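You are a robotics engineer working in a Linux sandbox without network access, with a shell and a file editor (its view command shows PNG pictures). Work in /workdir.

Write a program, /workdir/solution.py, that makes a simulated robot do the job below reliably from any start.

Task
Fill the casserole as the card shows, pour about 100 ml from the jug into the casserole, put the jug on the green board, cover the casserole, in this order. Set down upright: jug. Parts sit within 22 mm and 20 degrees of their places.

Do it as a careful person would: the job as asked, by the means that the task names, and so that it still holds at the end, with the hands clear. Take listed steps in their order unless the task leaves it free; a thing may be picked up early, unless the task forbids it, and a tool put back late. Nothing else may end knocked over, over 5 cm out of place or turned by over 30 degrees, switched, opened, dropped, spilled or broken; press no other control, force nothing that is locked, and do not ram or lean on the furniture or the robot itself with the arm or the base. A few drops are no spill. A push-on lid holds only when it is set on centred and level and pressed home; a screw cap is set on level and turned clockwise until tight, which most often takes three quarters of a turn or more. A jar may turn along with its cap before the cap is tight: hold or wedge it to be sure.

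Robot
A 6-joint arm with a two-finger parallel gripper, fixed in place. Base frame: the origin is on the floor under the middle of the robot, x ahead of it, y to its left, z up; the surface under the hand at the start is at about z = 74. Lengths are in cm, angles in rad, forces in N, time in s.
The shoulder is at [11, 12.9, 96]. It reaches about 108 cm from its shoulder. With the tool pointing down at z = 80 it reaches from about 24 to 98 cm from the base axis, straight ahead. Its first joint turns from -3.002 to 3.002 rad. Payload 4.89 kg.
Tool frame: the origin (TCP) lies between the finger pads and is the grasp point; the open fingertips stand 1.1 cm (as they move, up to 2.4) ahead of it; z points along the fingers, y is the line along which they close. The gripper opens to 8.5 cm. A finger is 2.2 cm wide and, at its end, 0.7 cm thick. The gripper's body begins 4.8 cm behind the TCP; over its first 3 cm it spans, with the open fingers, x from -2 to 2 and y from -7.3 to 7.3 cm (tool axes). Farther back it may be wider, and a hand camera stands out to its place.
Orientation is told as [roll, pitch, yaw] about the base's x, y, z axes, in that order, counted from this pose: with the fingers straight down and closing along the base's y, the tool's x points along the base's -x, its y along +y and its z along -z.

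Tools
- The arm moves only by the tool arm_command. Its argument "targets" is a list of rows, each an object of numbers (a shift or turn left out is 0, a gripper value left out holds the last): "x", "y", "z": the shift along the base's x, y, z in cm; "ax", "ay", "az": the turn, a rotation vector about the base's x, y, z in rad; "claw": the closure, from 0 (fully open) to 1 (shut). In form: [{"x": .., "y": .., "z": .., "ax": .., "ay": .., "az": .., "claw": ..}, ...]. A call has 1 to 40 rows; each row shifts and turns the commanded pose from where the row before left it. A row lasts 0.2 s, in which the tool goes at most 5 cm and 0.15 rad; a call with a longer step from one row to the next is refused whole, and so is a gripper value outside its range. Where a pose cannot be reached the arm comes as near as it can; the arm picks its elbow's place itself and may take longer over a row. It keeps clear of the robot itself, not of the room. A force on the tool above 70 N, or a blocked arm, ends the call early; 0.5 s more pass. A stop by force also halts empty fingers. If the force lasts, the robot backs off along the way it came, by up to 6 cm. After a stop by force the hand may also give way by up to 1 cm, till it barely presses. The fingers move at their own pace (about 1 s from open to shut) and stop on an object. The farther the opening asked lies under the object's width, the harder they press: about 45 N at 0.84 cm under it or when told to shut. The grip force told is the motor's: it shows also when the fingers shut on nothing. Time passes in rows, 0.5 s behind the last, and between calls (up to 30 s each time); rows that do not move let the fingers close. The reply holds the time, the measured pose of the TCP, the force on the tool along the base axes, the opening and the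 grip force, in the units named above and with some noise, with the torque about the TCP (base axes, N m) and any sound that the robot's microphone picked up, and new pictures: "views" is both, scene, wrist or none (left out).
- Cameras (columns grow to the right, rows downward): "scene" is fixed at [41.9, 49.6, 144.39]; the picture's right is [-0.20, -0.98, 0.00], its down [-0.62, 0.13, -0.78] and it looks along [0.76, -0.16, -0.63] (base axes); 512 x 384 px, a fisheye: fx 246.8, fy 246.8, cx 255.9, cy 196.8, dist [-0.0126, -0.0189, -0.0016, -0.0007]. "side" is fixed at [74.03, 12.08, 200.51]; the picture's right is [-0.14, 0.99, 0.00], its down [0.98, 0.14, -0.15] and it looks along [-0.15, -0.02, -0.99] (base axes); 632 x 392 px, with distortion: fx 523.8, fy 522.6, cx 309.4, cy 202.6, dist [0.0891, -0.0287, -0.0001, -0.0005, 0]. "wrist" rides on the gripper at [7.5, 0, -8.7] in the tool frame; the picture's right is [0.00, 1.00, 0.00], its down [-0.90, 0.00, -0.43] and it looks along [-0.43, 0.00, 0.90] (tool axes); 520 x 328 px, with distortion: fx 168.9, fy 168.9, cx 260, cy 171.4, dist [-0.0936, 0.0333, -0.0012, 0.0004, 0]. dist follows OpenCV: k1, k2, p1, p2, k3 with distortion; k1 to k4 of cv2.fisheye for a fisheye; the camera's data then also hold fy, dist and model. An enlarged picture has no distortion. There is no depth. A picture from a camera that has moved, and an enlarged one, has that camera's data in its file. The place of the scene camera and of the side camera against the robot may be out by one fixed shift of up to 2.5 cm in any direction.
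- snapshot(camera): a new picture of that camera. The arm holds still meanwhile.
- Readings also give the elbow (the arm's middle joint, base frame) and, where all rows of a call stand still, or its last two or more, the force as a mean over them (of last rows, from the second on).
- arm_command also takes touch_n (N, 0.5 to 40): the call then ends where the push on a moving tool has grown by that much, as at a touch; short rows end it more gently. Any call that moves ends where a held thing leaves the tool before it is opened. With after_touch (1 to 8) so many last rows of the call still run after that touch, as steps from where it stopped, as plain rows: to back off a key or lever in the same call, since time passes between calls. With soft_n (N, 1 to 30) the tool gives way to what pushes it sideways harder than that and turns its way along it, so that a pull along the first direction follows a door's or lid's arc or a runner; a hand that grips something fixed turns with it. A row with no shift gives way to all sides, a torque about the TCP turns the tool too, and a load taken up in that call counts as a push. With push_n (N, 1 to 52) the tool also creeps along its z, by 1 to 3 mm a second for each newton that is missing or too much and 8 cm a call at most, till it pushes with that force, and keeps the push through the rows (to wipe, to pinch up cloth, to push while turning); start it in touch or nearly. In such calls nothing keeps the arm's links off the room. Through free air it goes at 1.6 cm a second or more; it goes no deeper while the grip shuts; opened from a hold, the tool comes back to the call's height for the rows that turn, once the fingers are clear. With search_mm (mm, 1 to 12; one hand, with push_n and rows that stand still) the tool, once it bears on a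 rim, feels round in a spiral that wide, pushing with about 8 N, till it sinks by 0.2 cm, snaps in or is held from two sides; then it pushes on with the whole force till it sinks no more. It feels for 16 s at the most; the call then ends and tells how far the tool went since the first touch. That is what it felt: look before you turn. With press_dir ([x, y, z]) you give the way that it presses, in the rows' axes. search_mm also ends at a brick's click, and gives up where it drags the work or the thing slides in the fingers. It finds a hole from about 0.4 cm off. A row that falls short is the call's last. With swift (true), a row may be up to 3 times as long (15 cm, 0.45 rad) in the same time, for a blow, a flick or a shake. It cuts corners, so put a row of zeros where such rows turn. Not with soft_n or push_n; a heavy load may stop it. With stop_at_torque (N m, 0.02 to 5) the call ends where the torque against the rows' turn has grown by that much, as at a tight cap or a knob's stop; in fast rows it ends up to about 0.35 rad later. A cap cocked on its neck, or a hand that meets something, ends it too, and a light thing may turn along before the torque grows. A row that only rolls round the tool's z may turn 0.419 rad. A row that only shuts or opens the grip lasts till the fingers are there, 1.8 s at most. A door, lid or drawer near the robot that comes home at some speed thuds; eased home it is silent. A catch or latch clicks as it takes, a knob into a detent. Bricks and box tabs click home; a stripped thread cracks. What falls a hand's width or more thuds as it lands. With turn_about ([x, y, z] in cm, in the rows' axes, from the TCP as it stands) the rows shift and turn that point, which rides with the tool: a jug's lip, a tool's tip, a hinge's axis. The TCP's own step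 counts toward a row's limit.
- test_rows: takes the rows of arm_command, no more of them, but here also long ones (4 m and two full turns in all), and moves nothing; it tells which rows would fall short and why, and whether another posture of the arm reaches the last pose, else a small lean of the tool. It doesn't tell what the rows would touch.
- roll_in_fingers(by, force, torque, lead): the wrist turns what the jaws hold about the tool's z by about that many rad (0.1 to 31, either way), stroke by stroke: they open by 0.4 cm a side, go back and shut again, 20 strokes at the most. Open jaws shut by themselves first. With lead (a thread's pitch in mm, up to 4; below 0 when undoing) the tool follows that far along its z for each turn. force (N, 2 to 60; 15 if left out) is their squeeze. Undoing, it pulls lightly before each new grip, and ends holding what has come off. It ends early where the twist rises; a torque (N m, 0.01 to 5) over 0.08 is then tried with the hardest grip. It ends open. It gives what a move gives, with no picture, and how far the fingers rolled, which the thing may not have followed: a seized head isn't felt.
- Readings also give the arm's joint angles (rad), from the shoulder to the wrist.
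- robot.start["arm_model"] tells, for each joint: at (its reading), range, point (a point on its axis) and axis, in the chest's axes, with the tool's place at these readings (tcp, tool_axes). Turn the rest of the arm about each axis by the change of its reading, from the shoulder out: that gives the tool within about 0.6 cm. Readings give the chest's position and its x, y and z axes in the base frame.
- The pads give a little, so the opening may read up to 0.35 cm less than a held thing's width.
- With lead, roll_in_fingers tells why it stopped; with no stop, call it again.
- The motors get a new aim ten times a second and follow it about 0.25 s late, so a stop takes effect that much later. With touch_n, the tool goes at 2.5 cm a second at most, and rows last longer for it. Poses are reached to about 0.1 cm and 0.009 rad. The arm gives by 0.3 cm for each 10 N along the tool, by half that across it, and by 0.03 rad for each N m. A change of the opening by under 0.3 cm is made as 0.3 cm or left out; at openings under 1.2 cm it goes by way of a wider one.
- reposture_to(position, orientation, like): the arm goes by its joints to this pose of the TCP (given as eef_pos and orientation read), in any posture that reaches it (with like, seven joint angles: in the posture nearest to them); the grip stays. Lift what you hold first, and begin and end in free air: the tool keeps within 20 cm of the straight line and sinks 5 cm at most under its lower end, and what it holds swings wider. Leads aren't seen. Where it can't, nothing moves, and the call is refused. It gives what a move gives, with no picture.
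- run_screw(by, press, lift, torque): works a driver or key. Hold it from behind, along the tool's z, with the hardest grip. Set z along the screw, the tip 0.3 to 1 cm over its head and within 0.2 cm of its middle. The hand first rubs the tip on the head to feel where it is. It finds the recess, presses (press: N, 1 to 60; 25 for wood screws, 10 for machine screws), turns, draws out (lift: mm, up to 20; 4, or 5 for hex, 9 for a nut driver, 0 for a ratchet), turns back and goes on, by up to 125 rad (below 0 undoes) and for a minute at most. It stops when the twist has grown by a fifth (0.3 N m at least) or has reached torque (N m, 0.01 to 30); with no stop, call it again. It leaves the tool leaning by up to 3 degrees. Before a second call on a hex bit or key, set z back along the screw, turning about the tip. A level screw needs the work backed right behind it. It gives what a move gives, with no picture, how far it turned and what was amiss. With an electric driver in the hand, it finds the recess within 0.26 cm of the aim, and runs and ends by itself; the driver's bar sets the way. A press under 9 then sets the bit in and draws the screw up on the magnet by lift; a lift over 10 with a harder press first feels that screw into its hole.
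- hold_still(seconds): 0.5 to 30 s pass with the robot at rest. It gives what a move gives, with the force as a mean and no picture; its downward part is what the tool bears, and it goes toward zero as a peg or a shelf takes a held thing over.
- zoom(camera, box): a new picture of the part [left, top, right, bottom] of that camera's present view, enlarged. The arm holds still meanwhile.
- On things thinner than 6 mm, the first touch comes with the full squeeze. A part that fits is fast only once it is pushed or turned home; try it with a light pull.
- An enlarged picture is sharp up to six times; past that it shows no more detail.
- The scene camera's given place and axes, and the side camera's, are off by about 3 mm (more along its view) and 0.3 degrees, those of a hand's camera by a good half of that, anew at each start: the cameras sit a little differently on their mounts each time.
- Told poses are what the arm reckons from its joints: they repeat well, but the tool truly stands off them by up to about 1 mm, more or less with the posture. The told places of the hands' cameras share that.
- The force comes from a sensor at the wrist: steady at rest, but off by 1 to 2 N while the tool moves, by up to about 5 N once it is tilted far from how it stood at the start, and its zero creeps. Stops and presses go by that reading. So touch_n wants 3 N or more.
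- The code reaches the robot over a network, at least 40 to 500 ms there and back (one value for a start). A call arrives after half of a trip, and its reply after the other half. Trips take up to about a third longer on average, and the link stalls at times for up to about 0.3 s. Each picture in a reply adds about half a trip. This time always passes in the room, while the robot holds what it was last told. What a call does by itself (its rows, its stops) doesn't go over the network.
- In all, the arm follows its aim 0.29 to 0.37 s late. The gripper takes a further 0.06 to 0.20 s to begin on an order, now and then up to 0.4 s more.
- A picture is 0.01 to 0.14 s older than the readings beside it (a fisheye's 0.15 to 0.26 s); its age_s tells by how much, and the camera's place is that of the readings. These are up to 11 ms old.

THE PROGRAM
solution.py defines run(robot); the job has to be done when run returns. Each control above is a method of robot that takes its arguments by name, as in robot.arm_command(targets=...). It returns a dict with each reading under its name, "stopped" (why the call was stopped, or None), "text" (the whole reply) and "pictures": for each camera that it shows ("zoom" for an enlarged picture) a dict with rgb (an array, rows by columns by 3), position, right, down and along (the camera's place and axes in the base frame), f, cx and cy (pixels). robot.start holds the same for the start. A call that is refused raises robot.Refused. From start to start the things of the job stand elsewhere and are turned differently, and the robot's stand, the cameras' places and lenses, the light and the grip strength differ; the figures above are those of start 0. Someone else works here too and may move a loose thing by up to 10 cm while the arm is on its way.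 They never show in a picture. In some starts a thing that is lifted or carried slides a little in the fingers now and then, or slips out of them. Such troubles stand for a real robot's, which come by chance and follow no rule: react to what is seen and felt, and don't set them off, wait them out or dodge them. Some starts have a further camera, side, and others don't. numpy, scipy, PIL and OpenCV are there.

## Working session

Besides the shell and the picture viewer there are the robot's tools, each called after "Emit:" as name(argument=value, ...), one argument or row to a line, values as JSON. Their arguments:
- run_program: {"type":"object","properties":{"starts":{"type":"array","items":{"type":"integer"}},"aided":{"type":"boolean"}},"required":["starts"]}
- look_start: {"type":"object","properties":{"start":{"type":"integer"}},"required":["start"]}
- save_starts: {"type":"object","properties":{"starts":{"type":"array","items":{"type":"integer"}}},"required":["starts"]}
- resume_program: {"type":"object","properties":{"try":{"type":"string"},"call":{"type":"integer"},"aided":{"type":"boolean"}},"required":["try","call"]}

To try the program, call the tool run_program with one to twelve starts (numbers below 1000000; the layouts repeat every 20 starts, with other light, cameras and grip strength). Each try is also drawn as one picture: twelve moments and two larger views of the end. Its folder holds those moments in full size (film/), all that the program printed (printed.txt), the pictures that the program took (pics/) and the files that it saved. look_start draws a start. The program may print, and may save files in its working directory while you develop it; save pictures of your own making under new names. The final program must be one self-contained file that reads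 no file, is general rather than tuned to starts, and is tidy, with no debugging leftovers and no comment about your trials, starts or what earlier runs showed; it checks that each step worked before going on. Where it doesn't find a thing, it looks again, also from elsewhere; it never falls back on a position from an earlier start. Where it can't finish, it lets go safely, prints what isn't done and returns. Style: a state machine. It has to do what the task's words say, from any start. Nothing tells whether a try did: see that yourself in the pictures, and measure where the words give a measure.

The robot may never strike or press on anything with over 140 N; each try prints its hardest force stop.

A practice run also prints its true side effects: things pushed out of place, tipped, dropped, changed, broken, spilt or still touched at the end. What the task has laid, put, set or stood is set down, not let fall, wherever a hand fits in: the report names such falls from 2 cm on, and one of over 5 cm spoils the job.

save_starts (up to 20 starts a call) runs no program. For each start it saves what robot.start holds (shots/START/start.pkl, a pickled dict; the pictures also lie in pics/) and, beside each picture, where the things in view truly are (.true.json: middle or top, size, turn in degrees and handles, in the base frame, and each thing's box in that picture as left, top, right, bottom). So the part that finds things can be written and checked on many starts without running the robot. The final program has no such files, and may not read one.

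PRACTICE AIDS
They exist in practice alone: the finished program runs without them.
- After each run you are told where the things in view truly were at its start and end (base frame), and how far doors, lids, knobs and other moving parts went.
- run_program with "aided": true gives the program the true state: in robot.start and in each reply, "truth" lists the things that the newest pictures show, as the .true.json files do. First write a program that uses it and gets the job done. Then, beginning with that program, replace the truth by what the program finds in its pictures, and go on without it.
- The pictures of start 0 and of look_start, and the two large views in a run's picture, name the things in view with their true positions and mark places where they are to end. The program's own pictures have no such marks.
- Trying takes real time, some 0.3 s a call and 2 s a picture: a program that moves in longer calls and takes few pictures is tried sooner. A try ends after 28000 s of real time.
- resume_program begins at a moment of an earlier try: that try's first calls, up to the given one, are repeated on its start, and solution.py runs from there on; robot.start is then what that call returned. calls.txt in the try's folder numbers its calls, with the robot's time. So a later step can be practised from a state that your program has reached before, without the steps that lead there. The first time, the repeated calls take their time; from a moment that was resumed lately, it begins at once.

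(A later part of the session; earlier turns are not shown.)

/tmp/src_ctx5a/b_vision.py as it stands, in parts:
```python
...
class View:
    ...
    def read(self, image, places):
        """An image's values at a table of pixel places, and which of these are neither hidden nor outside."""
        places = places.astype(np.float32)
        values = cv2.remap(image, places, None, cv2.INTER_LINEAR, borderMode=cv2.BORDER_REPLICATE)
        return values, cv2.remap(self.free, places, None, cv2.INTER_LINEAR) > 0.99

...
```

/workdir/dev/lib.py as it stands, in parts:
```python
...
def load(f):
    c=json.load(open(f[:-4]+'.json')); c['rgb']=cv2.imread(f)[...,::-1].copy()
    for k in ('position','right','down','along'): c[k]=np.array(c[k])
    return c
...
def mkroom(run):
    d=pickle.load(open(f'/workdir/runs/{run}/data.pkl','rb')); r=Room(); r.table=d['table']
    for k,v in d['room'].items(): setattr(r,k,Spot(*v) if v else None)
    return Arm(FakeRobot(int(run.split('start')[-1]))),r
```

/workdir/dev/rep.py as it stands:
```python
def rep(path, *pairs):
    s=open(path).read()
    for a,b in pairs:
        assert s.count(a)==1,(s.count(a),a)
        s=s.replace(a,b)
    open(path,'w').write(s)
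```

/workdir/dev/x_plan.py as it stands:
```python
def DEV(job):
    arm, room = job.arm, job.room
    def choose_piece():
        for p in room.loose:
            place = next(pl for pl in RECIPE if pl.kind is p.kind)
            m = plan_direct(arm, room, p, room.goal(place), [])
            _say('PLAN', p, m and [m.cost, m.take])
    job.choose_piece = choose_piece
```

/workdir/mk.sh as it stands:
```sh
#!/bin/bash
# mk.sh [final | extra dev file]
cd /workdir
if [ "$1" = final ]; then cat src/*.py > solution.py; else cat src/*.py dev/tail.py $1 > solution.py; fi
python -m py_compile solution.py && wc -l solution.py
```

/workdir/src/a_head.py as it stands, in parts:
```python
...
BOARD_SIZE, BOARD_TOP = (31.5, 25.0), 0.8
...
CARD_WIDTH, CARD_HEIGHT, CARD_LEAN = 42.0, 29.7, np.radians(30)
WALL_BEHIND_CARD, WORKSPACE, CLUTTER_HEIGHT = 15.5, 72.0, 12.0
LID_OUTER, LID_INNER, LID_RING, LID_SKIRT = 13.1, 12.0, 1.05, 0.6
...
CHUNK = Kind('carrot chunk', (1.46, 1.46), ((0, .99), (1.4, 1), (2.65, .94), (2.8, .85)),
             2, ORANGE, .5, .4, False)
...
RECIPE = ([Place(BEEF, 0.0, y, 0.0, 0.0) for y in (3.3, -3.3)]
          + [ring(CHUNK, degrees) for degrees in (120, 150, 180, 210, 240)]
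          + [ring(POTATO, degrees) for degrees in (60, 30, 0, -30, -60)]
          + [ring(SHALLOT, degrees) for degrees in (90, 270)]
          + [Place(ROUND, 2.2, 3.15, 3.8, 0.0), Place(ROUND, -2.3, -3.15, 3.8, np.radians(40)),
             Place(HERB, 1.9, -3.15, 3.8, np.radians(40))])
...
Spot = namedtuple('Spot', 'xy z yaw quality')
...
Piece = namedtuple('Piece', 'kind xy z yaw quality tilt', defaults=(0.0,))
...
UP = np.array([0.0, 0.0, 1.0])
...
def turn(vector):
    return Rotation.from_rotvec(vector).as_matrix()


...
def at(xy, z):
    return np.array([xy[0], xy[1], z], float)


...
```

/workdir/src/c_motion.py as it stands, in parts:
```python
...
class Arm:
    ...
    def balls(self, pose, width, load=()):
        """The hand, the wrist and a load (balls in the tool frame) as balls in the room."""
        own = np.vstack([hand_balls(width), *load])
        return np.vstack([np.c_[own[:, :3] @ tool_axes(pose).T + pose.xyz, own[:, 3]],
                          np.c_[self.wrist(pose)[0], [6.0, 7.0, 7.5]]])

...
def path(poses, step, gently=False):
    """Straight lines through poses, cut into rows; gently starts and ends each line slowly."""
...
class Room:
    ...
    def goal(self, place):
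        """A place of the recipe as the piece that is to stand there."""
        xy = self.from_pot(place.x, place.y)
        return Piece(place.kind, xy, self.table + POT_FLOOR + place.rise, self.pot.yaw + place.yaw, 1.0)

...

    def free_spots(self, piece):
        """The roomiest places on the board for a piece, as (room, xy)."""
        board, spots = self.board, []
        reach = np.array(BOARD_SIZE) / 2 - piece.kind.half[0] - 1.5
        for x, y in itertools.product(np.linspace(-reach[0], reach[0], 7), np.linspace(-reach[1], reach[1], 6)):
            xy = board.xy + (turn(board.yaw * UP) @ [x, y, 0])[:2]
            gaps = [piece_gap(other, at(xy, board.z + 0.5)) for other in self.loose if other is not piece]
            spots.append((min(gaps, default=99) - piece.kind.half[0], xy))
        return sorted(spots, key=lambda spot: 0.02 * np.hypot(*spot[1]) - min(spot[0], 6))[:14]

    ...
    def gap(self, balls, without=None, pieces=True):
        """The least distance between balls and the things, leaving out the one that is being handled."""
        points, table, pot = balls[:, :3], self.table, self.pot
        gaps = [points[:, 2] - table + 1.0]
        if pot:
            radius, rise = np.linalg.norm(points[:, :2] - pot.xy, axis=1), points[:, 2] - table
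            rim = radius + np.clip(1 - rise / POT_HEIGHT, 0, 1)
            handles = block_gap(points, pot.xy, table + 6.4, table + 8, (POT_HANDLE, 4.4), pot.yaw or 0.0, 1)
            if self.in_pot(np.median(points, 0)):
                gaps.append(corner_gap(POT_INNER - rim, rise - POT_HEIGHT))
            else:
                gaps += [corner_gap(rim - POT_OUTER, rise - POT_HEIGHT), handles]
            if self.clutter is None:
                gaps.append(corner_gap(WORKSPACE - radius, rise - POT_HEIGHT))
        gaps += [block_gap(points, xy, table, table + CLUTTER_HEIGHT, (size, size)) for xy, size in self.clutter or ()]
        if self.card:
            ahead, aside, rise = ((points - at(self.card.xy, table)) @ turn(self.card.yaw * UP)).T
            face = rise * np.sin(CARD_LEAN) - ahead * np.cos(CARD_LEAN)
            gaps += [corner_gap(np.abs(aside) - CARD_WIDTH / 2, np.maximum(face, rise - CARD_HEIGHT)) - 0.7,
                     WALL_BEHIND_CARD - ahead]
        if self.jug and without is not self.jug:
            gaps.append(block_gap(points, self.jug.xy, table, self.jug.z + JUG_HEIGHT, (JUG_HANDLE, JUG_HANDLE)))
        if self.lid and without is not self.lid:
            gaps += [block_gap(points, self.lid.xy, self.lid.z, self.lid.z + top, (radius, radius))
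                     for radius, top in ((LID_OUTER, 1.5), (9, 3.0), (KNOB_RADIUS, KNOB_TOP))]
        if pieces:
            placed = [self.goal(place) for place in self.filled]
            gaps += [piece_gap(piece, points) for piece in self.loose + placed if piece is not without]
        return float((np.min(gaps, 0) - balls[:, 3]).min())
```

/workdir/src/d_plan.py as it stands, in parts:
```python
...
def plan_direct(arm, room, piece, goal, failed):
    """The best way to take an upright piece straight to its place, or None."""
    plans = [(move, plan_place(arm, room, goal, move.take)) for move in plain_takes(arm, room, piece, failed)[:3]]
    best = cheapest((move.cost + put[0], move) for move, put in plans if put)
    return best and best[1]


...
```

```bash
cd /workdir && cat > dev/wall2.py <<'E'
exec(open('/workdir/dev/lib.py').read())
done=set()
for p in sorted(glob.glob('runs/0[3-4]*/data.pkl'),key=lambda p:(int(p.split('start')[1].split('/')[0])%20,p)):
    run=p.split('/')[1]; n=int(run.split('start')[1])%20
    if n in done: continue
    d=pickle.load(open(p,'rb')); r=d['room']
    if not r['card'] or not r['board']: continue
    done.add(n)
    c=Spot(*r['card']); b=Spot(*r['board']); pot=Spot(*r['pot'])
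    corners=np.array([at(b.xy,0)+turn(b.yaw*UP)@[sx*15.75,sy*12.5,0] for sx in(-1,1) for sy in(-1,1)])
    wy=0 if abs(c.yaw)<0.4 else -np.pi/4
    rel=(corners-at(c.xy,0))@turn(c.yaw*UP); relw=(corners-at(c.xy,0))@turn(wy*UP)
    k=rel[:,0].argmax()
    t=json.load(open(glob.glob(f'shots/{n}/pics/*scene.true.json')[0]))
    print(n,run,'card yaw %.1f'%np.degrees(c.yaw),'board corner ahead %.1f aside %.1f  true-ahead %.1f'%(rel[k,0],rel[k,1],relw[:,0].max()), 'pot ahead %.1f aside %.1f'%tuple(((at(pot.xy-c.xy,0))@turn(c.yaw*UP))[:2]))
E
python dev/wall2.py; sed -n 1,125p src/d_plan.py
```

```text
0 030_start60 card yaw -0.5 board corner ahead 7.7 aside -56.1  true-ahead 7.2 pot ahead -16.6 aside -0.8
1 030_start61 card yaw -0.5 board corner ahead -18.8 aside -30.0  true-ahead -19.1 pot ahead -17.8 aside -2.5
2 033_start62 card yaw -43.5 board corner ahead 2.2 aside -35.7  true-ahead 3.1 pot ahead -16.6 aside 2.4
3 030_start63 card yaw -0.5 board corner ahead -11.1 aside -27.8  true-ahead -11.4 pot ahead -15.9 aside -0.7
4 032_start64 card yaw -45.5 board corner ahead -13.9 aside -32.0  true-ahead -14.2 pot ahead -15.8 aside -6.8
5 032_start65 card yaw -2.5 board corner ahead 15.4 aside -54.5  true-ahead 13.0 pot ahead -17.1 aside -4.8
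6 040_start66 card yaw 0.0 board corner ahead -14.9 aside -23.7  true-ahead -14.9 pot ahead -15.0 aside 2.3
7 034_start67 card yaw -0.5 board corner ahead -3.5 aside -52.8  true-ahead -4.0 pot ahead -15.5 aside 2.5
8 033_start68 card yaw -45.0 board corner ahead -12.7 aside -52.9  true-ahead -12.7 pot ahead -16.0 aside -4.8
9 032_start69 card yaw -44.5 board corner ahead -14.1 aside -21.8  true-ahead -13.9 pot ahead -16.5 aside -0.2
10 035_start70 card yaw 0.5 board corner ahead 5.3 aside -47.8  true-ahead 5.7 pot ahead -16.3 aside 1.5
11 031_start71 card yaw -0.0 board corner ahead -15.3 aside -28.4  true-ahead -15.3 pot ahead -16.8 aside -6.6
12 032_start72 card yaw -50.5 board corner ahead 0.3 aside -58.9  true-ahead -2.8 pot ahead -13.1 aside -6.3
13 032_start73 card yaw 0.0 board corner ahead -14.1 aside -31.5  true-ahead -14.1 pot ahead -14.5 aside -2.0
14 032_start74 card yaw -5.0 board corner ahead 17.5 aside -49.9  true-ahead 13.1 pot ahead -14.8 aside -11.9
16 032_start76 card yaw -2.0 board corner ahead -11.2 aside -41.1  true-ahead -12.6 pot ahead -15.8 aside -1.8
17 032_start77 card yaw -44.5 board corner ahead -8.8 aside -48.3  true-ahead -8.4 pot ahead -16.1 aside 1.9
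18 032_start78 card yaw -45.0 board corner ahead -3.3 aside -45.6  true-ahead -3.3 pot ahead -16.0 aside -1.4
19 032_start79 card yaw -1.0 board corner ahead -0.1 aside -43.8  true-ahead -0.9 pot ahead -15.4 aside -1.2


# ---------------------------------------------------------------- planning grasps

LEANS = (0, 0.08, 0.14, 0.2, -0.1, 0.28, -0.2, 0.36, -0.3, 0.45, 0.55, 0.65)
LOWEST_PITCH, HIGHEST_PITCH, TOPPLE = np.radians([-60, 45, 46])
HEMMED_IN = 5.0

# How a piece is taken (the last part of the way, slant, goes along the fingers) and, unless it goes to its place in the
# casserole, where it is put and how far it is rolled there.
Move = namedtuple('Move', 'cost piece take gape slant put drag', defaults=(None, 0.0))


def cheapest(options):
    return min(filter(None, options), key=itemgetter(0), default=None)


def pinch(piece, yaw, pitch, roll):
    """The pose with the pads round a piece and the fingertips just over its foot."""
    axes, half = tool_axes(Pose(UP, yaw, pitch, roll)), piece.kind.half[1]
    tip = fingertip(2 * half)
    lowest = min((axes @ [x, y, tip])[2] for x in (-1.1, 1.1) for y in (-half - 0.5, half + 0.5))
    tips = piece.kind.tips if abs(pitch) < 0.5 else min(piece.kind.tips, 0.25)
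    return Pose(at(piece.xy - axes[:2, 2] * (tip - 0.8), piece.z + tips - lowest), yaw, pitch, roll)


def girth(piece, yaw):
    """How wide a piece is at most between fingers with a heading."""
    lengthwise = piece.tilt and piece.kind in TUMBLERS or abs(wrap(yaw - piece.yaw, np.pi)) > 0.5
    return 2 * piece.kind.half[0 if lengthwise else 1]


def hand_yaws(arm, xy, first, count):
    outward = arm.azimuth(xy)
    return outward + wrap(first + 2 * np.pi * np.arange(count) / count - outward)


def crowding(arm, room, pose, width, without=None, slant=0):
    """A cost for coming down on a pose with little room; infinite if it is out of reach or a large thing is in the way."""
    entry = backed_off(pose, slant)
    if not arm.reaches(pose, shifted(entry, 11 * UP)):
        return np.inf
    way = [backed_off(pose, back) for back in range(0, slant, 3)] + [shifted(entry, rise * UP) for rise in (0, 2, 5)]
    balls = np.vstack([arm.balls(each, width) for each in way])
    gap, least = room.gap(balls, without), -0.1 if room.in_pot(pose.xyz) else 0.25
    if gap < least and room.gap(balls, without, pieces=False) < least:
        return np.inf
    return 4 * max(0.4 - gap, 0) + 0.3 * max(1 - gap, 0)


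def plan_take(arm, room, piece, pose, failed, slant=0):
    """Taking a piece in a pose, with the fingers wide or narrow; None if out of reach. failed lists (xy, yaw) tried."""
    askew = abs(wrap(pose.yaw - piece.yaw, np.pi)) * (piece.kind not in TUMBLERS)
    if askew > 0.5:
        return None
    tried = sum(distance(xy, piece.xy) < 1.5 and abs(wrap(pose.yaw - yaw, np.pi)) < 0.4 for xy, yaw in failed)
    awkward = 0.15 * abs(pose.yaw - arm.azimuth(piece.xy)) + 3 * abs(pose.roll) + 2 * askew + 2 * tried
    gapes = [(girth(piece, pose.yaw) + play, cost) for play, cost in ((1.8, 0), (0.9, 0.2))]
    move = cheapest(Move(awkward + cost + crowding(arm, room, pose, gape, piece, slant), piece, pose, gape, slant)
                    for gape, cost in gapes)
    return move if move.cost < np.inf else None


def plain_takes(arm, room, piece, failed, crosswise=False):
    """The ways to take a piece with the hand as upright as the reach allows, cheapest first."""
    outward, moves = arm.azimuth(piece.xy), []
    if piece.kind.oriented or piece.tilt:
        yaws = hand_yaws(arm, piece.xy, piece.yaw, 4 if crosswise and piece.kind in (POTATO, CHUNK) else 2)
    else:
        yaws = hand_yaws(arm, piece.xy, outward, 12)
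    for yaw in yaws:
        poses = (pinch(piece, yaw, lean * np.cos(outward - yaw), lean * np.sin(outward - yaw)) for lean in LEANS)
        reached = itertools.islice(filter(None, (plan_take(arm, room, piece, pose, failed) for pose in poses)), 3)
        moves.append(cheapest(move._replace(cost=move.cost + 2 * abs(move.take.pitch)) for move in reached))
    return sorted(filter(None, moves), key=itemgetter(0))


def stray_takes(arm, room, piece, failed):
    """The ways to take a piece out of the casserole, with the hand leaning away from the wall, cheapest first."""
    radial, moves = bearing(piece.xy - room.pot.xy), []
    for yaw, lean in itertools.product(hand_yaws(arm, piece.xy, radial, 12), (0, 0.15, 0.3)):
        pitch, roll = lean * np.cos(radial - yaw), lean * np.sin(radial - yaw)
        pose = shifted(pinch(piece, yaw, pitch, roll), -2 * pitch * heading(yaw))
        moves.append(plan_take(arm, room, piece, pose, failed))
    return sorted(filter(None, moves), key=itemgetter(0))


def slanted_takes(arm, room, piece, failed):
    """The ways to reach in from the side for a piece at the casserole's foot or under its handle, cheapest first."""
    inward, moves = bearing(room.pot.xy - piece.xy), []
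    for yaw, lean in itertools.product(hand_yaws(arm, piece.xy, inward, 12), (0.3, 0.55, 0.75, 0.95)):
        if abs(np.cos(inward - yaw)) > 0.3:
            pitch = min(lean * np.sign(np.cos(inward - yaw)), HIGHEST_PITCH)
            moves.append(plan_take(arm, room, piece, pinch(piece, yaw, pitch, 0.0), failed, slant=9))
    moves = [move._replace(cost=move.cost + 1 + abs(move.take.pitch)) for move in moves if move]
    return sorted(moves, key=itemgetter(0))


def swing_takes(arm, room, piece, failed):
    """The ways to take a tipped piece so that pitching the hand sets it upright or nearly so, as (move, swing)."""
    tilts, options = [piece.tilt], []
    if piece.kind.colour is ORANGE:
        tilts.append(piece.tilt - np.pi)
    elif piece.tilt == np.pi:
        tilts.append(-np.pi)
    for tilt, (yaw, sense) in itertools.product(tilts, zip(hand_yaws(arm, piece.xy, piece.yaw, 2), (1, -1))):
        size, way = min(abs(tilt), HIGHEST_PITCH - LOWEST_PITCH), sense * np.sign(tilt)
        for low in {LOWEST_PITCH, HIGHEST_PITCH - size, np.clip(-0.6 * size, LOWEST_PITCH, HIGHEST_PITCH - size)}:
            move = plan_take(arm, room, piece, pinch(piece, yaw, low + size * (way < 0), 0.0), failed)
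            if move and (abs(tilt) - size < 0.35 or piece.kind.colour is not ORANGE):
                drag = -3.5 * way * (abs(tilt) - size > 0.6)
                options.append((move._replace(cost=move.cost + 0.3 * abs(low + 0.55 * size), drag=drag), way * size))
    return sorted(options, key=lambda option: option[0].cost)


def plan_place(arm, room, goal, take):
    """The cheapest pose for setting what was taken in a pose on its place in the casserole, as (cost, pose), or None."""
    first, count = (goal.yaw, 2) if goal.kind.oriented else (bearing(goal.xy - room.pot.xy), 12)
    options = []
    for yaw in hand_yaws(arm, goal.xy, first, count):
        put = pinch(goal, yaw, take.pitch, 0.0 if goal.kind is BEEF else take.roll)
        twist = abs(yaw - take.yaw) + abs(yaw - arm.azimuth(goal.xy))
        options.append((crowding(arm, room, put, 2 * goal.kind.half[1] + RELEASE) + 0.03 * twist, put))
    return cheapest(option for option in options if option[0] < np.inf)
```

```bash
cd /workdir && grep -n "BOARD_SIZE" src/*.py && sed -n 150,200p src/c_motion.py && grep -n "def find_board" -A42 src/b_vision.py
```

```text
src/a_head.py:20:BOARD_SIZE, BOARD_TOP = (31.5, 25.0), 0.8
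src/a_head.py:181:    return block_gap(points, board.xy, -np.inf, np.inf, np.array(BOARD_SIZE) / 2, board.yaw, 0)
src/b_vision.py:282:        ratio = np.sort(size)[::-1] * plan.step / BOARD_SIZE
src/b_vision.py:283:        filled = cv2.contourArea(cv2.convexHull(contour)) * plan.step ** 2 / np.prod(BOARD_SIZE)
src/b_vision.py:294:    edge = np.sign(unit) * np.abs(unit) ** 0.04 * np.r_[BOARD_SIZE, 0] / 2
src/c_motion.py:219:        reach = np.array(BOARD_SIZE) / 2 - piece.kind.half[0] - 1.5
        count = int(np.ceil(1.6 * count + 2 * min(count, 1) if gently else count))
        parts = np.arange(1, count + 1) / count
        rows += [between(first, last, part) for part in ((1 - np.cos(np.pi * parts)) / 2 if gently else parts)]
    return rows


# ---------------------------------------------------------------- the room

class Room:
    """Where the things were last seen, and how much room they leave."""

    def __init__(self):
        self.table = TABLE_GUESS
        self.pot = self.card = self.board = self.jug = self.lid = None
        self.loose, self.filled = [], []
        self.clutter = None

    def from_pot(self, right, ahead):
        """The place so far to the casserole's right and towards the card."""
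        return self.pot.xy + (turn(self.pot.yaw * UP) @ [right, ahead, 0])[:2]

    def goal(self, place):
        """A place of the recipe as the piece that is to stand there."""
        xy = self.from_pot(place.x, place.y)
        return Piece(place.kind, xy, self.table + POT_FLOOR + place.rise, self.pot.yaw + place.yaw, 1.0)

    def without(self, piece):
        """The room as it would be with a loose piece gone."""
        room = copy.copy(self)
        room.loose = [other for other in self.loose if other is not piece]
        return room

    def in_pot(self, xy):
        return distance(xy, self.pot.xy) < POT_INNER

    def astray(self, piece):
        """Whether it cannot be told how a loose piece lies: in the casserole, or where examining it has failed."""
        return piece.kind in TUMBLERS and (self.in_pot(piece.xy) or not piece.quality)

    def vacate_near(self, xy):
        """Count the nearest piece on the casserole's floor as loose again. Tells whether there was one nearby."""
        near = [place for place in self.filled
                if place.kind in TUMBLERS and not place.rise and distance(self.goal(place).xy, xy) < 5.5]
        for place in sorted(near, key=lambda place: distance(self.goal(place).xy, xy))[:1]:
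            self.filled.remove(place)
            self.loose.append(self.goal(place))
        return bool(near)

    def overhang(self, piece):
        """The shift that brings a piece out from under a handle of the casserole."""
        points = piece_points(piece.kind, piece.xy - self.pot.xy, 0, piece.yaw)
273:def find_board(view, table):
274-    """The green board; its quality tells how much of it is in view."""
275-    plan = Plan(view, view.eye, table + BOARD_TOP, 90, 0.3)
276-    green = (plan.draw(view.likeness(GREEN)) > 0.5) & plan.seen
277-    green = cv2.morphologyEx(green.astype(np.uint8), cv2.MORPH_OPEN, np.ones((2, 2), np.uint8))
278-    green = cv2.morphologyEx(green, cv2.MORPH_CLOSE, np.ones((5, 5), np.uint8))
279-    best = None
280-    for contour in cv2.findContours(green, cv2.RETR_EXTERNAL, cv2.CHAIN_APPROX_SIMPLE)[0]:
281-        centre, size, degrees = cv2.minAreaRect(contour)
282-        ratio = np.sort(size)[::-1] * plan.step / BOARD_SIZE
283-        filled = cv2.contourArea(cv2.convexHull(contour)) * plan.step ** 2 / np.prod(BOARD_SIZE)
284-        quality = min(filled, 1) - np.abs(ratio - 1).sum() / 2
285-        if quality > (0.25 if best is None else best.quality):
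286-            yaw = np.radians(degrees + (90 if size[0] < size[1] else 0))
287-            best = Spot(plan.points[0, 0, :2] + np.array(centre) * plan.step, table + BOARD_TOP, yaw, quality)
288-    return best
289-
290-
291-def track_board(view, board):
292-    """The board near where it was, from as much of its edge as shows; None if it does not."""
293-    unit = circle((0, 0), 0, 1, 64)
294-    edge = np.sign(unit) * np.abs(unit) ** 0.04 * np.r_[BOARD_SIZE, 0] / 2
295-    edge = np.vstack([edge + (np.roll(edge, 1, 0) - edge) * part for part in np.arange(0, 1, 0.125)])
296-    edge *= 1 - 1e-6 * (edge ** 2).sum(1, keepdims=True)
297-    for spans in ([2, 2, 0.05], [10, 10, 0.2]):
298-        found, quality = fit_outline(view, lambda p: [edge @ turn(p[2] * UP).T + at(p, board.z)], [*board.xy, board.yaw],
299-                                     spans, view.likeness(GREEN))
300-        if quality > 0.7:
301-            return Spot(found[:2], board.z, found[2], quality)
302-    return None
303-
304-
305-def find_clutter(view, pot, board):
306-    """Large things beyond the board that are coloured neither like the table nor like wood, as (xy, radius)."""
307-    plan = Plan(view, view.eye, pot.z + CLUTTER_HEIGHT / 4, 60, 0.5)
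308-    odd = plan.seen & (np.linalg.norm(plan.colour[..., :2], axis=2) > 0.2) & (plan.draw(view.likeness(WARM)) < 0.1)
309-    odd &= (plan.apart(pot.xy) > WORKSPACE - 10) & (board_gap(board, plan.points) > 1.5)
310-    odd = cv2.morphologyEx(odd.astype(np.uint8), cv2.MORPH_OPEN, np.ones((11, 11), np.uint8))
311-    discs = map(cv2.minEnclosingCircle, cv2.findContours(odd, cv2.RETR_EXTERNAL, cv2.CHAIN_APPROX_SIMPLE)[0])
312-    return [(plan.points[0, 0, :2] + np.array(centre) * plan.step, radius * plan.step) for centre, radius in discs]
313-
314-
315-def fit_piece(view, kind, xy, z, yaw, reach=0.8):
```

```bash
cd /workdir && cat > /tmp/e.py <<'E'
import sys; sys.path.insert(0,'/workdir/dev')
from rep import rep
rep('src/a_head.py',("WALL_BEHIND_CARD, WORKSPACE, CLUTTER_HEIGHT = 15.5, 72.0, 12.0",
"WALL_BEHIND_CARD, WALL_BEHIND_BOARD = 16.5, 4.0\nWORKSPACE, CLUTTER_HEIGHT = 72.0, 12.0"))
rep('src/c_motion.py',("                     WALL_BEHIND_CARD - ahead]","                     WALL_BEHIND_CARD + self.wall_slant() * aside - ahead]"),
("""    def free_spots(self, piece):
""","""    def wall_slant(self):
        \"\"\"How far the wall behind the card must run askew to it in order to pass behind the board.\"\"\"
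        if not self.board:
            return 0.0
        corners = np.array([(x, y, 0) for x in (-0.5, 0.5) for y in (-0.5, 0.5)]) * np.r_[BOARD_SIZE, 0]
        corners = corners @ turn(self.board.yaw * UP).T + at(self.board.xy - self.card.xy, 0)
        ahead, aside, _ = max(corners @ turn(self.card.yaw * UP), key=itemgetter(0))
        return float(np.clip(max(ahead + WALL_BEHIND_BOARD - WALL_BEHIND_CARD, 0) / aside, -0.15, 0.15))

    def free_spots(self, piece):
"""))
E
python /tmp/e.py && ./mk.sh dev/x_plan.py && cat > /tmp/t.py <<'E'
exec(open('/workdir/dev/lib.py').read())
for run in ['048_start114','032_start65','030_start60','032_start72']:
    arm,room=mkroom(run)
    print(run,np.degrees(room.wall_slant()))
arm,room=mkroom('048_start114')
p=Piece(CHUNK,np.array([93.8,-28.6]),room.table+.8,0,1.)
room.loose=[p]
m=plan_direct(arm,room,p,room.goal(RECIPE[2]),[])
print(m.cost,m.take,m.gape)
b=arm.balls(m.take,m.gape); print('farthest x',(b[:,0]+b[:,3]).max(), 'card',room.card)
E
python /tmp/t.py
```

```text
2026 solution.py
048_start114 -5.8973137334062375
032_start65 -3.018998737021138
030_start60 -0.0
032_start72 -0.0
0.16 Pose(xyz=array([ 93.68, -28.56,  77.72]), yaw=np.float64(-0.3146618748041187), pitch=np.float64(0.08), roll=np.float64(0.0)) 4.72
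farthest x 97.84456381054302 card Spot(xy=array([84.46, 22.55]), z=np.float64(74.075), yaw=np.float64(-0.08726646259971653), quality=1.0)
```

```bash
cd /workdir && ./mk.sh final && awk 'length>125' solution.py | head; cp solution.py /tmp/final_049.py; cp -r src /tmp/src_ctx6a
```

```text
1956 solution.py
```

Emit:
run_program(
  starts=[134,120,121,122,123,124,125,126,127,128],
)

```text
start 134: the program ran to its end; ended at 627 s after 303 calls; force stops 0; side effects: none; picture: runs/049_start134/film.png
truly, at the start (base frame, cm): casserole middle [68.7, 12.0, 78.3], turned -92.0 degrees; seared beef joint middle [73.1, -45.7, 76.7], turned 139.0 degrees; seared beef joint middle [63.7, -36.7, 76.7], turned 134.0 degrees; carrot chunk middle [93.8, -28.6, 76.2], turned -167.0 degrees; carrot chunk middle [89.2, -24.1, 76.2], turned 140.0 degrees; carrot chunk middle [84.5, -19.7, 76.2], turned -81.0 degrees; carrot chunk middle [79.9, -15.3, 76.2], turned -171.0 degrees; carrot chunk middle [89.4, -33.1, 76.2], turned -178.0 degrees; potato half middle [85.1, -37.7, 76.0], turned -133.0 degrees; potato half middle [80.4, -33.2, 76.0], turned -42.0 degrees; potato half middle [75.8, -28.8, 76.0], turned -108.0 degrees; potato half middle [71.2, -24.4, 76.0], turned 172.0 degrees; potato half middle [75.6, -19.8, 76.0], turned -117.0 degrees; peeled shallot middle [84.8, -28.7, 76.4], turned 143.0 degrees; peeled shallot middle [80.2, -24.3, 76.4], turned -137.0 degrees; carrot round middle [80.4, -42.5, 75.4], turned -110.0 degrees
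truly, at the end (base frame, cm): casserole middle [68.7, 12.0, 78.3], turned -92.0 degrees; seared beef joint middle [72.2, 11.9, 76.4], turned 86.0 degrees; seared beef joint middle [65.5, 12.0, 76.4], turned 88.0 degrees; carrot chunk middle [69.1, 20.9, 75.9], turned 120.0 degrees; carrot chunk middle [73.6, 19.5, 75.9], turned -146.0 degrees; carrot chunk middle [64.6, 19.8, 75.9], turned -129.0 degrees; carrot chunk middle [61.2, 16.8, 75.9], turned 169.0 degrees; carrot chunk middle [76.7, 16.0, 75.9], turned -128.0 degrees; potato half middle [76.4, 7.2, 75.8], turned 146.0 degrees; potato half middle [73.1, 4.1, 75.8], turned -58.0 degrees; potato half middle [68.6, 3.0, 75.8], turned -90.0 degrees; potato half middle [64.1, 4.1, 75.8], turned -124.0 degrees; potato half middle [60.9, 7.7, 75.8], turned -155.0 degrees; peeled shallot middle [77.7, 11.6, 76.2], turned 161.0 degrees; peeled shallot middle [59.9, 12.2, 76.2], turned -121.0 degrees; carrot round middle [71.8, 9.6, 78.9], turned -87.0 degrees
Done: filled, 100 ml poured, the jug on the board, the lid on.

start 120: the program ran to its end; ended at 733 s after 340 calls; force stops 0; side effects: none; picture: runs/049_start120/film.png
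truly, at the start (base frame, cm): casserole middle [69.1, 12.6, 78.3], turned -93.0 degrees; seared beef joint middle [66.6, -20.4, 76.7], turned 19.0 degrees; seared beef joint middle [79.1, -16.9, 76.7], turned 13.0 degrees; carrot chunk middle [70.8, -46.9, 76.2], turned 73.0 degrees; carrot chunk middle [76.9, -45.2, 76.2], turned 19.0 degrees; carrot chunk middle [83.1, -43.5, 76.2], turned 159.0 degrees; carrot chunk middle [89.2, -41.8, 76.2], turned 68.0 degrees; carrot chunk middle [69.1, -40.9, 76.2], turned 61.0 degrees; potato half middle [67.4, -34.8, 76.0], turned 107.0 degrees; potato half middle [73.5, -33.1, 76.0], turned -163.0 degrees; potato half middle [79.7, -31.4, 76.0], turned 131.0 degrees; potato half middle [85.9, -29.6, 76.0], turned 52.0 degrees; potato half middle [87.6, -35.7, 76.0], turned 122.0 degrees; peeled shallot middle [75.2, -39.1, 76.4], turned 22.0 degrees; peeled shallot middle [81.4, -37.4, 76.4], turned 103.0 degrees; carrot round middle [65.6, -28.3, 75.4], turned 129.0 degrees
truly, at the end (base frame, cm): casserole middle [69.1, 12.6, 78.3], turned -93.0 degrees; seared beef joint middle [65.8, 12.8, 76.4], turned 86.0 degrees; seared beef joint middle [72.5, 12.3, 76.4], turned 87.0 degrees; carrot chunk middle [65.1, 20.5, 75.9], turned 45.0 degrees; carrot chunk middle [69.6, 21.6, 75.9], turned -40.0 degrees; carrot chunk middle [76.9, 16.6, 75.9], turned -145.0 degrees; carrot chunk middle [73.9, 20.1, 75.9], turned -28.0 degrees; carrot chunk middle [61.5, 17.5, 75.9], turned 61.0 degrees; potato half middle [64.3, 5.0, 75.8], turned -131.0 degrees; potato half middle [61.0, 8.5, 75.8], turned -155.0 degrees; potato half middle [68.8, 3.7, 75.8], turned 87.0 degrees; potato half middle [73.2, 4.6, 75.8], turned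 118.0 degrees; potato half middle [76.6, 7.6, 75.8], turned 146.0 degrees; peeled shallot middle [60.1, 13.0, 76.2], turned 45.0 degrees; peeled shallot middle [77.9, 12.1, 76.2], turned 130.0 degrees; carrot round middle [66.0, 15.1, 78.9], turned 145.0 degrees
Trying again: the arm was stopped (stopped in row 7: the held thing left the tool; the commanded pose is now the measured one).
Done: filled, 100 ml poured, the jug on the board, the lid on.

start 121: the program ran to its end; ended at 726 s after 333 calls; force stops 0; side effects: none; picture: runs/049_start121/film.png
truly, at the start (base frame, cm): casserole middle [62.4, 13.7, 78.3], turned -81.0 degrees; seared beef joint middle [41.8, -12.7, 76.7], turned -8.0 degrees; seared beef joint middle [54.5, -15.4, 76.7], turned -14.0 degrees; carrot chunk middle [33.4, -38.3, 76.2], turned 45.0 degrees; carrot chunk middle [39.7, -39.6, 76.2], turned -8.0 degrees; carrot chunk middle [45.9, -40.8, 76.2], turned 132.0 degrees; carrot chunk middle [52.2, -42.1, 76.2], turned 41.0 degrees; carrot chunk middle [34.7, -32.1, 76.2], turned 34.0 degrees; potato half middle [35.9, -25.9, 76.0], turned 80.0 degrees; potato half middle [42.2, -27.2, 76.0], turned 170.0 degrees; potato half middle [48.5, -28.5, 76.0], turned 104.0 degrees; potato half middle [54.7, -29.8, 76.0], turned 24.0 degrees; potato half middle [53.5, -36.0, 76.0], turned 95.0 degrees; peeled shallot middle [40.9, -33.4, 76.4], turned -5.0 degrees; peeled shallot middle [47.2, -34.7, 76.4], turned 76.0 degrees; carrot round middle [37.3, -19.4, 75.4], turned 102.0 degrees
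truly, at the end (base frame, cm): casserole middle [62.4, 13.7, 78.3], turned -81.0 degrees; seared beef joint middle [59.1, 13.3, 76.4], turned -82.0 degrees; seared beef joint middle [65.7, 14.3, 76.4], turned -81.0 degrees; carrot chunk middle [56.6, 20.6, 75.9], turned 49.0 degrees; carrot chunk middle [60.9, 22.4, 75.9], turned -40.0 degrees; carrot chunk middle [65.5, 21.9, 75.9], turned -114.0 degrees; carrot chunk middle [69.2, 19.4, 75.9], turned 123.0 degrees; carrot chunk middle [54.0, 16.8, 75.9], turned 61.0 degrees; potato half middle [55.5, 7.9, 75.8], turned -131.0 degrees; potato half middle [59.4, 5.0, 75.8], turned -114.0 degrees; potato half middle [64.0, 5.0, 75.8], turned 94.0 degrees; potato half middle [68.1, 7.0, 75.8], turned -49.0 degrees; potato half middle [70.8, 10.6, 75.8], turned 161.0 degrees; peeled shallot middle [53.4, 12.1, 76.2], turned 49.0 degrees; peeled shallot middle [71.0, 15.1, 76.2], turned 124.0 degrees; carrot round middle [58.9, 15.5, 78.9], turned 107.0 degrees
Trying again: the arm was stopped (stopped in row 6: the held thing left the tool; the commanded pose is now the measured one).
Trying again: the arm was stopped (stopped in row 6: the held thing left the tool; the commanded pose is now the measured one).
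Done: filled, 101 ml poured, the jug on the board, the lid on.

start 122: the program ran to its end; ended at 668 s after 320 calls; force stops 0; side effects: none; picture: runs/049_start122/film.png
truly, at the start (base frame, cm): casserole middle [66.0, -45.1, 78.3], turned -134.0 degrees; seared beef joint middle [23.8, -88.5, 76.7], turned 110.0 degrees; seared beef joint middle [20.1, -76.0, 76.7], turned 104.0 degrees; carrot chunk middle [50.3, -83.9, 76.2], turned 163.0 degrees; carrot chunk middle [48.5, -77.7, 76.2], turned 110.0 degrees; carrot chunk middle [46.7, -71.6, 76.2], turned -110.0 degrees; carrot chunk middle [44.8, -65.5, 76.2], turned 159.0 degrees; carrot chunk middle [44.2, -85.7, 76.2], turned 152.0 degrees; potato half middle [38.2, -87.4, 76.0], turned -162.0 degrees; potato half middle [36.4, -81.3, 76.0], turned -72.0 degrees; potato half middle [34.6, -75.2, 76.0], turned -138.0 degrees; potato half middle [32.8, -69.0, 76.0], turned 142.0 degrees; potato half middle [38.8, -67.2, 76.0], turned -147.0 degrees; peeled shallot middle [42.4, -79.5, 76.4], turned 113.0 degrees; peeled shallot middle [40.6, -73.4, 76.4], turned -166.0 degrees; carrot round middle [31.8, -89.3, 75.4], turned -140.0 degrees
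truly, at the end (base frame, cm): casserole middle [66.0, -45.1, 78.3], turned -134.0 degrees; seared beef joint middle [68.5, -47.2, 76.4], turned 44.0 degrees; seared beef joint middle [63.6, -42.8, 76.4], turned 46.0 degrees; carrot chunk middle [68.2, -36.4, 75.9], turned -89.0 degrees; carrot chunk middle [74.6, -47.3, 75.9], turned 157.0 degrees; carrot chunk middle [72.2, -38.6, 75.9], turned 175.0 degrees; carrot chunk middle [63.6, -36.5, 75.9], turned 143.0 degrees; carrot chunk middle [74.7, -42.7, 75.9], turned 53.0 degrees; potato half middle [63.9, -53.6, 75.8], turned -101.0 degrees; potato half middle [68.3, -53.8, 75.8], turned -74.0 degrees; potato half middle [59.8, -51.5, 75.8], turned -135.0 degrees; potato half middle [57.3, -47.6, 75.8], turned -165.0 degrees; potato half middle [57.3, -42.8, 75.8], turned -17.0 degrees; peeled shallot middle [72.3, -51.3, 76.2], turned 134.0 degrees; peeled shallot middle [59.6, -38.8, 76.2], turned -147.0 degrees; carrot round middle [66.8, -48.9, 78.9], turned -115.0 degrees
Trying again: the fingers met something over the potato half.
Done: filled, 100 ml poured, the jug on the board, the lid on.

start 123: the program ran to its end; ended at 647 s after 319 calls; force stops 0; side effects: none; picture: runs/049_start123/film.png
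truly, at the start (base frame, cm): casserole middle [68.6, 18.2, 78.3], turned -92.0 degrees; seared beef joint middle [40.9, -22.4, 76.7], turned 82.0 degrees; seared beef joint middle [43.3, -9.6, 76.7], turned 77.0 degrees; carrot chunk middle [66.6, -30.4, 76.2], turned 136.0 degrees; carrot chunk middle [67.8, -24.1, 76.2], turned 83.0 degrees; carrot chunk middle [68.9, -17.8, 76.2], turned -137.0 degrees; carrot chunk middle [70.1, -11.5, 76.2], turned 132.0 degrees; carrot chunk middle [60.4, -29.2, 76.2], turned 125.0 degrees; potato half middle [54.2, -28.0, 76.0], turned 171.0 degrees; potato half middle [55.4, -21.7, 76.0], turned -99.0 degrees; potato half middle [56.6, -15.4, 76.0], turned -165.0 degrees; potato half middle [57.7, -9.2, 76.0], turned 115.0 degrees; potato half middle [63.9, -10.3, 76.0], turned -174.0 degrees; peeled shallot middle [61.6, -22.9, 76.4], turned 86.0 degrees; peeled shallot middle [62.8, -16.6, 76.4], turned 167.0 degrees; carrot round middle [47.6, -26.8, 75.4], turned -167.0 degrees
truly, at the end (base frame, cm): casserole middle [68.6, 18.2, 78.3], turned -92.0 degrees; seared beef joint middle [72.0, 18.3, 76.4], turned 87.0 degrees; seared beef joint middle [65.3, 18.1, 76.4], turned 88.0 degrees; carrot chunk middle [76.3, 22.3, 75.9], turned -165.0 degrees; carrot chunk middle [73.2, 25.6, 75.9], turned 161.0 degrees; carrot chunk middle [68.9, 26.9, 75.9], turned -33.0 degrees; carrot chunk middle [64.3, 26.2, 75.9], turned 81.0 degrees; carrot chunk middle [60.8, 23.0, 75.9], turned 121.0 degrees; potato half middle [73.1, 10.5, 75.8], turned 116.0 degrees; potato half middle [64.2, 10.5, 75.8], turned -114.0 degrees; potato half middle [68.5, 9.1, 75.8], turned -93.0 degrees; potato half middle [60.7, 13.8, 75.8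], turned -152.0 degrees; potato half middle [76.1, 13.5, 75.8], turned 148.0 degrees; peeled shallot middle [77.3, 18.0, 76.2], turned 106.0 degrees; peeled shallot middle [59.5, 18.4, 76.2], turned -179.0 degrees; carrot round middle [71.6, 15.9, 78.9], turned -141.0 degrees
Trying again: the arm was stopped (stopped in row 6: the held thing left the tool; the commanded pose is now the measured one).
Done: filled, 100 ml poured, the jug on the board, the lid on.

start 124: the program ran to its end; ended at 735 s after 322 calls; force stops 0; side effects: none; picture: runs/049_start124/film.png
truly, at the start (base frame, cm): casserole middle [63.5, -53.6, 78.3], turned -138.0 degrees; seared beef joint middle [13.4, -63.2, 76.7], turned 44.0 degrees; seared beef joint middle [23.3, -54.8, 76.7], turned 38.0 degrees; carrot chunk middle [28.4, -85.6, 76.2], turned 97.0 degrees; carrot chunk middle [33.2, -81.4, 76.2], turned 44.0 degrees; carrot chunk middle [38.1, -77.3, 76.2], turned -176.0 degrees; carrot chunk middle [43.0, -73.2, 76.2], turned 93.0 degrees; carrot chunk middle [24.3, -80.8, 76.2], turned 86.0 degrees; potato half middle [20.2, -76.0, 76.0], turned 132.0 degrees; potato half middle [25.1, -71.8, 76.0], turned -138.0 degrees; potato half middle [29.9, -67.7, 76.0], turned 156.0 degrees; potato half middle [34.8, -63.6, 76.0], turned 76.0 degrees; potato half middle [38.9, -68.4, 76.0], turned 147.0 degrees; peeled shallot middle [29.2, -76.6, 76.4], turned 47.0 degrees; peeled shallot middle [34.0, -72.5, 76.4], turned 128.0 degrees; carrot round middle [15.9, -70.9, 75.4], turned 154.0 degrees
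truly, at the end (base frame, cm): casserole middle [63.5, -53.6, 78.3], turned -138.0 degrees; seared beef joint middle [66.0, -55.9, 76.4], turned 41.0 degrees; seared beef joint middle [61.3, -51.2, 76.4], turned 44.0 degrees; carrot chunk middle [72.0, -56.3, 75.9], turned 156.0 degrees; carrot chunk middle [72.1, -51.8, 75.9], turned 128.0 degrees; carrot chunk middle [70.2, -47.6, 75.9], turned 114.0 degrees; carrot chunk middle [61.6, -44.8, 75.9], turned 79.0 degrees; carrot chunk middle [66.2, -44.9, 75.9], turned 56.0 degrees; potato half middle [61.1, -62.1, 75.8], turned 71.0 degrees; potato half middle [54.9, -55.8, 75.8], turned -163.0 degrees; potato half middle [56.9, -59.9, 75.8], turned -139.0 degrees; potato half middle [54.8, -50.9, 75.8], turned 159.0 degrees; potato half middle [65.5, -62.4, 75.8], turned 101.0 degrees; peeled shallot middle [69.4, -60.0, 76.2], turned 73.0 degrees; peeled shallot middle [57.4, -47.0, 76.2], turned 149.0 degrees; carrot round middle [64.0, -57.4, 78.9], turned -177.0 degrees
Trying again: the fingers closed on no potato half.
Done: filled, 101 ml poured, the jug on the board, the lid on.

start 125: the program ran to its end; ended at 695 s after 318 calls; force stops 0; side effects: none; picture: runs/049_start125/film.png
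truly, at the start (base frame, cm): casserole middle [67.1, 8.9, 78.3], turned -93.0 degrees; seared beef joint middle [90.8, -41.6, 76.7], turned -162.0 degrees; seared beef joint middle [78.2, -45.0, 76.7], turned -167.0 degrees; carrot chunk middle [86.9, -15.0, 76.2], turned -108.0 degrees; carrot chunk middle [80.7, -16.7, 76.2], turned -161.0 degrees; carrot chunk middle [74.5, -18.4, 76.2], turned -22.0 degrees; carrot chunk middle [68.3, -20.0, 76.2], turned -112.0 degrees; carrot chunk middle [88.5, -21.1, 76.2], turned -120.0 degrees; potato half middle [90.1, -27.2, 76.0], turned -74.0 degrees; potato half middle [84.0, -28.9, 76.0], turned 17.0 degrees; potato half middle [77.8, -30.5, 76.0], turned -49.0 degrees; potato half middle [71.6, -32.2, 76.0], turned -129.0 degrees; potato half middle [70.0, -26.1, 76.0], turned -58.0 degrees; peeled shallot middle [82.3, -22.8, 76.4], turned -158.0 degrees; peeled shallot middle [76.1, -24.4, 76.4], turned -78.0 degrees; carrot round middle [91.9, -33.7, 75.4], turned -52.0 degrees
truly, at the end (base frame, cm): casserole middle [67.1, 8.9, 78.3], turned -93.0 degrees; seared beef joint middle [63.7, 8.9, 76.4], turned -93.0 degrees; seared beef joint middle [70.4, 8.6, 76.4], turned -91.0 degrees; carrot chunk middle [71.8, 16.3, 75.9], turned -100.0 degrees; carrot chunk middle [63.0, 16.9, 75.9], turned 152.0 degrees; carrot chunk middle [67.5, 17.6, 75.9], turned 80.0 degrees; carrot chunk middle [59.6, 13.7, 75.9], turned -127.0 degrees; carrot chunk middle [74.9, 13.1, 75.9], turned -78.0 degrees; potato half middle [74.6, 4.1, 75.8], turned -27.0 degrees; potato half middle [71.3, 1.0, 75.8], turned -61.0 degrees; potato half middle [66.9, 0.0, 75.8], turned -86.0 degrees; potato half middle [62.4, 1.2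, 75.8], turned -122.0 degrees; potato half middle [59.1, 4.7, 75.8], turned 27.0 degrees; peeled shallot middle [75.9, 8.5, 76.2], turned -144.0 degrees; peeled shallot middle [58.1, 9.2, 76.2], turned -61.0 degrees; carrot round middle [70.0, 6.6, 78.9], turned -38.0 degrees
Trying again: the fingers met something over the carrot chunk.
Done: filled, 100 ml poured, the jug on the board, the lid on.

start 126: the program ran to its end; ended at 688 s after 337 calls; force stops 0; side effects: none; picture: runs/049_start126/film.png
truly, at the start (base frame, cm): casserole middle [70.2, 15.5, 78.3], turned -89.0 degrees; seared beef joint middle [60.3, -38.6, 76.7], turned 175.0 degrees; seared beef joint middle [47.4, -36.9, 76.7], turned 170.0 degrees; carrot chunk middle [66.9, -12.6, 76.2], turned -131.0 degrees; carrot chunk middle [60.6, -11.7, 76.2], turned 176.0 degrees; carrot chunk middle [54.3, -10.9, 76.2], turned -45.0 degrees; carrot chunk middle [47.9, -10.0, 76.2], turned -135.0 degrees; carrot chunk middle [66.1, -18.8, 76.2], turned -142.0 degrees; potato half middle [65.2, -25.1, 76.0], turned -97.0 degrees; potato half middle [58.9, -24.2, 76.0], turned -6.0 degrees; potato half middle [52.5, -23.3, 76.0], turned -72.0 degrees; potato half middle [46.2, -22.5, 76.0], turned -152.0 degrees; potato half middle [47.1, -16.2, 76.0], turned -81.0 degrees; peeled shallot middle [59.7, -18.0, 76.4], turned 179.0 degrees; peeled shallot middle [53.4, -17.1, 76.4], turned -101.0 degrees; carrot round middle [64.3, -31.7, 75.4], turned -74.0 degrees
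truly, at the end (base frame, cm): casserole middle [70.2, 15.5, 78.3], turned -89.0 degrees; seared beef joint middle [73.6, 15.3, 76.4], turned -90.0 degrees; seared beef joint middle [67.0, 15.6, 76.4], turned -89.0 degrees; carrot chunk middle [77.8, 20.2, 75.9], turned -88.0 degrees; carrot chunk middle [70.1, 24.4, 75.9], turned -81.0 degrees; carrot chunk middle [65.7, 23.3, 75.9], turned -91.0 degrees; carrot chunk middle [62.4, 20.0, 75.9], turned -152.0 degrees; carrot chunk middle [74.5, 23.2, 75.9], turned -64.0 degrees; potato half middle [78.1, 11.2, 75.8], turned -22.0 degrees; potato half middle [74.8, 8.0, 75.8], turned -57.0 degrees; potato half middle [70.6, 6.5, 75.8], turned -87.0 degrees; potato half middle [66.0, 7.6, 75.8], turned -119.0 degrees; potato half middle [62.5, 10.9, 75.8], turned 31.0 degrees; peeled shallot middle [79.0, 15.7, 76.2], turned -162.0 degrees; peeled shallot middle [61.3, 15.5, 76.2], turned -80.0 degrees; carrot round middle [73.3, 13.4, 78.9], turned -50.0 degrees
Trying again: the fingers closed on no potato half.
Trying again: the arm was stopped (stopped in row 8: the held thing left the tool; the commanded pose is now the measured one).
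Done: filled, 100 ml poured, the jug on the board, the lid on.

start 127: the program ran to its end; ended at 743 s after 304 calls; force stops 0; side effects: none; picture: runs/049_start127/film.png
truly, at the start (base frame, cm): casserole middle [69.7, 15.0, 78.3], turned -88.0 degrees; seared beef joint middle [52.6, -20.9, 76.7], turned 25.0 degrees; seared beef joint middle [64.7, -16.0, 76.7], turned 20.0 degrees; carrot chunk middle [59.8, -46.8, 76.2], turned 79.0 degrees; carrot chunk middle [65.7, -44.4, 76.2], turned 26.0 degrees; carrot chunk middle [71.6, -42.0, 76.2], turned 165.0 degrees; carrot chunk middle [77.6, -39.6, 76.2], turned 75.0 degrees; carrot chunk middle [57.4, -40.9, 76.2], turned 67.0 degrees; potato half middle [55.0, -35.1, 76.0], turned 113.0 degrees; potato half middle [61.0, -32.7, 76.0], turned -156.0 degrees; potato half middle [66.9, -30.3, 76.0], turned 138.0 degrees; potato half middle [72.8, -27.9, 76.0], turned 58.0 degrees; potato half middle [75.2, -33.7, 76.0], turned 129.0 degrees; peeled shallot middle [63.3, -38.5, 76.4], turned 29.0 degrees; peeled shallot middle [69.3, -36.1, 76.4], turned 109.0 degrees; carrot round middle [52.5, -28.9, 75.4], turned 135.0 degrees
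truly, at the end (base frame, cm): casserole middle [69.7, 15.0, 78.3], turned -88.0 degrees; seared beef joint middle [66.5, 14.7, 76.4], turned 91.0 degrees; seared beef joint middle [73.1, 15.0, 76.4], turned 92.0 degrees; carrot chunk middle [64.8, 22.8, 75.9], turned 62.0 degrees; carrot chunk middle [69.4, 24.1, 75.9], turned -26.0 degrees; carrot chunk middle [73.9, 22.8, 75.9], turned -100.0 degrees; carrot chunk middle [77.1, 19.9, 75.9], turned 136.0 degrees; carrot chunk middle [61.8, 19.3, 75.9], turned 78.0 degrees; potato half middle [62.1, 10.2, 75.8], turned -149.0 degrees; potato half middle [65.7, 7.0, 75.8], turned -119.0 degrees; potato half middle [70.3, 6.3, 75.8], turned 91.0 degrees; potato half middle [74.7, 7.8, 75.8], turned -57.0 degrees; potato half middle [77.6, 11.1, 75.8], turned 149.0 degrees; peeled shallot middle [60.6, 14.6, 76.2], turned 65.0 degrees; peeled shallot middle [78.4, 15.5, 76.2], turned 141.0 degrees; carrot round middle [66.5, 17.2, 78.9], turned 164.0 degrees
Done: filled, 99 ml poured, the jug on the board, the lid on.

start 128: the program ran to its end; ended at 623 s after 306 calls; force stops 0; side effects: none; picture: runs/049_start128/film.png
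truly, at the start (base frame, cm): casserole middle [62.4, -50.6, 78.3], turned -137.0 degrees; seared beef joint middle [21.1, -53.9, 76.7], turned -15.0 degrees; seared beef joint middle [33.5, -57.9, 76.7], turned -20.0 degrees; carrot chunk middle [10.0, -78.4, 76.2], turned 39.0 degrees; carrot chunk middle [16.0, -80.4, 76.2], turned -14.0 degrees; carrot chunk middle [22.1, -82.3, 76.2], turned 125.0 degrees; carrot chunk middle [28.2, -84.3, 76.2], turned 35.0 degrees; carrot chunk middle [11.9, -72.4, 76.2], turned 28.0 degrees; potato half middle [13.8, -66.4, 76.0], turned 73.0 degrees; potato half middle [19.9, -68.4, 76.0], turned 164.0 degrees; potato half middle [26.0, -70.3, 76.0], turned 98.0 degrees; potato half middle [32.1, -72.3, 76.0], turned 18.0 degrees; potato half middle [30.2, -78.3, 76.0], turned 89.0 degrees; peeled shallot middle [18.0, -74.4, 76.4], turned -11.0 degrees; peeled shallot middle [24.1, -76.3, 76.4], turned 69.0 degrees; carrot round middle [15.9, -60.0, 75.4], turned 96.0 degrees
truly, at the end (base frame, cm): casserole middle [62.4, -50.6, 78.3], turned -137.0 degrees; seared beef joint middle [60.1, -48.3, 76.4], turned 42.0 degrees; seared beef joint middle [64.6, -53.2, 76.4], turned 43.0 degrees; carrot chunk middle [65.2, -42.0, 75.9], turned 19.0 degrees; carrot chunk middle [69.1, -44.4, 75.9], turned -69.0 degrees; carrot chunk middle [70.9, -48.7, 75.9], turned -143.0 degrees; carrot chunk middle [70.8, -53.1, 75.9], turned 94.0 degrees; carrot chunk middle [60.5, -41.8, 75.9], turned 36.0 degrees; potato half middle [53.7, -48.1, 75.8], turned 160.0 degrees; potato half middle [53.5, -52.9, 75.8], turned -168.0 degrees; potato half middle [60.1, -59.1, 75.8], turned 70.0 degrees; potato half middle [55.9, -56.9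, 75.8], turned 48.0 degrees; potato half middle [64.5, -59.2, 75.8], turned 103.0 degrees; peeled shallot middle [56.2, -44.0, 76.2], turned 23.0 degrees; peeled shallot middle [68.4, -56.9, 76.2], turned 99.0 degrees; carrot round middle [61.8, -46.6, 78.9], turned 123.0 degrees
Trying again: the arm did not get there.
Done: filled, 100 ml poured, the jug on the board, the lid on.
```

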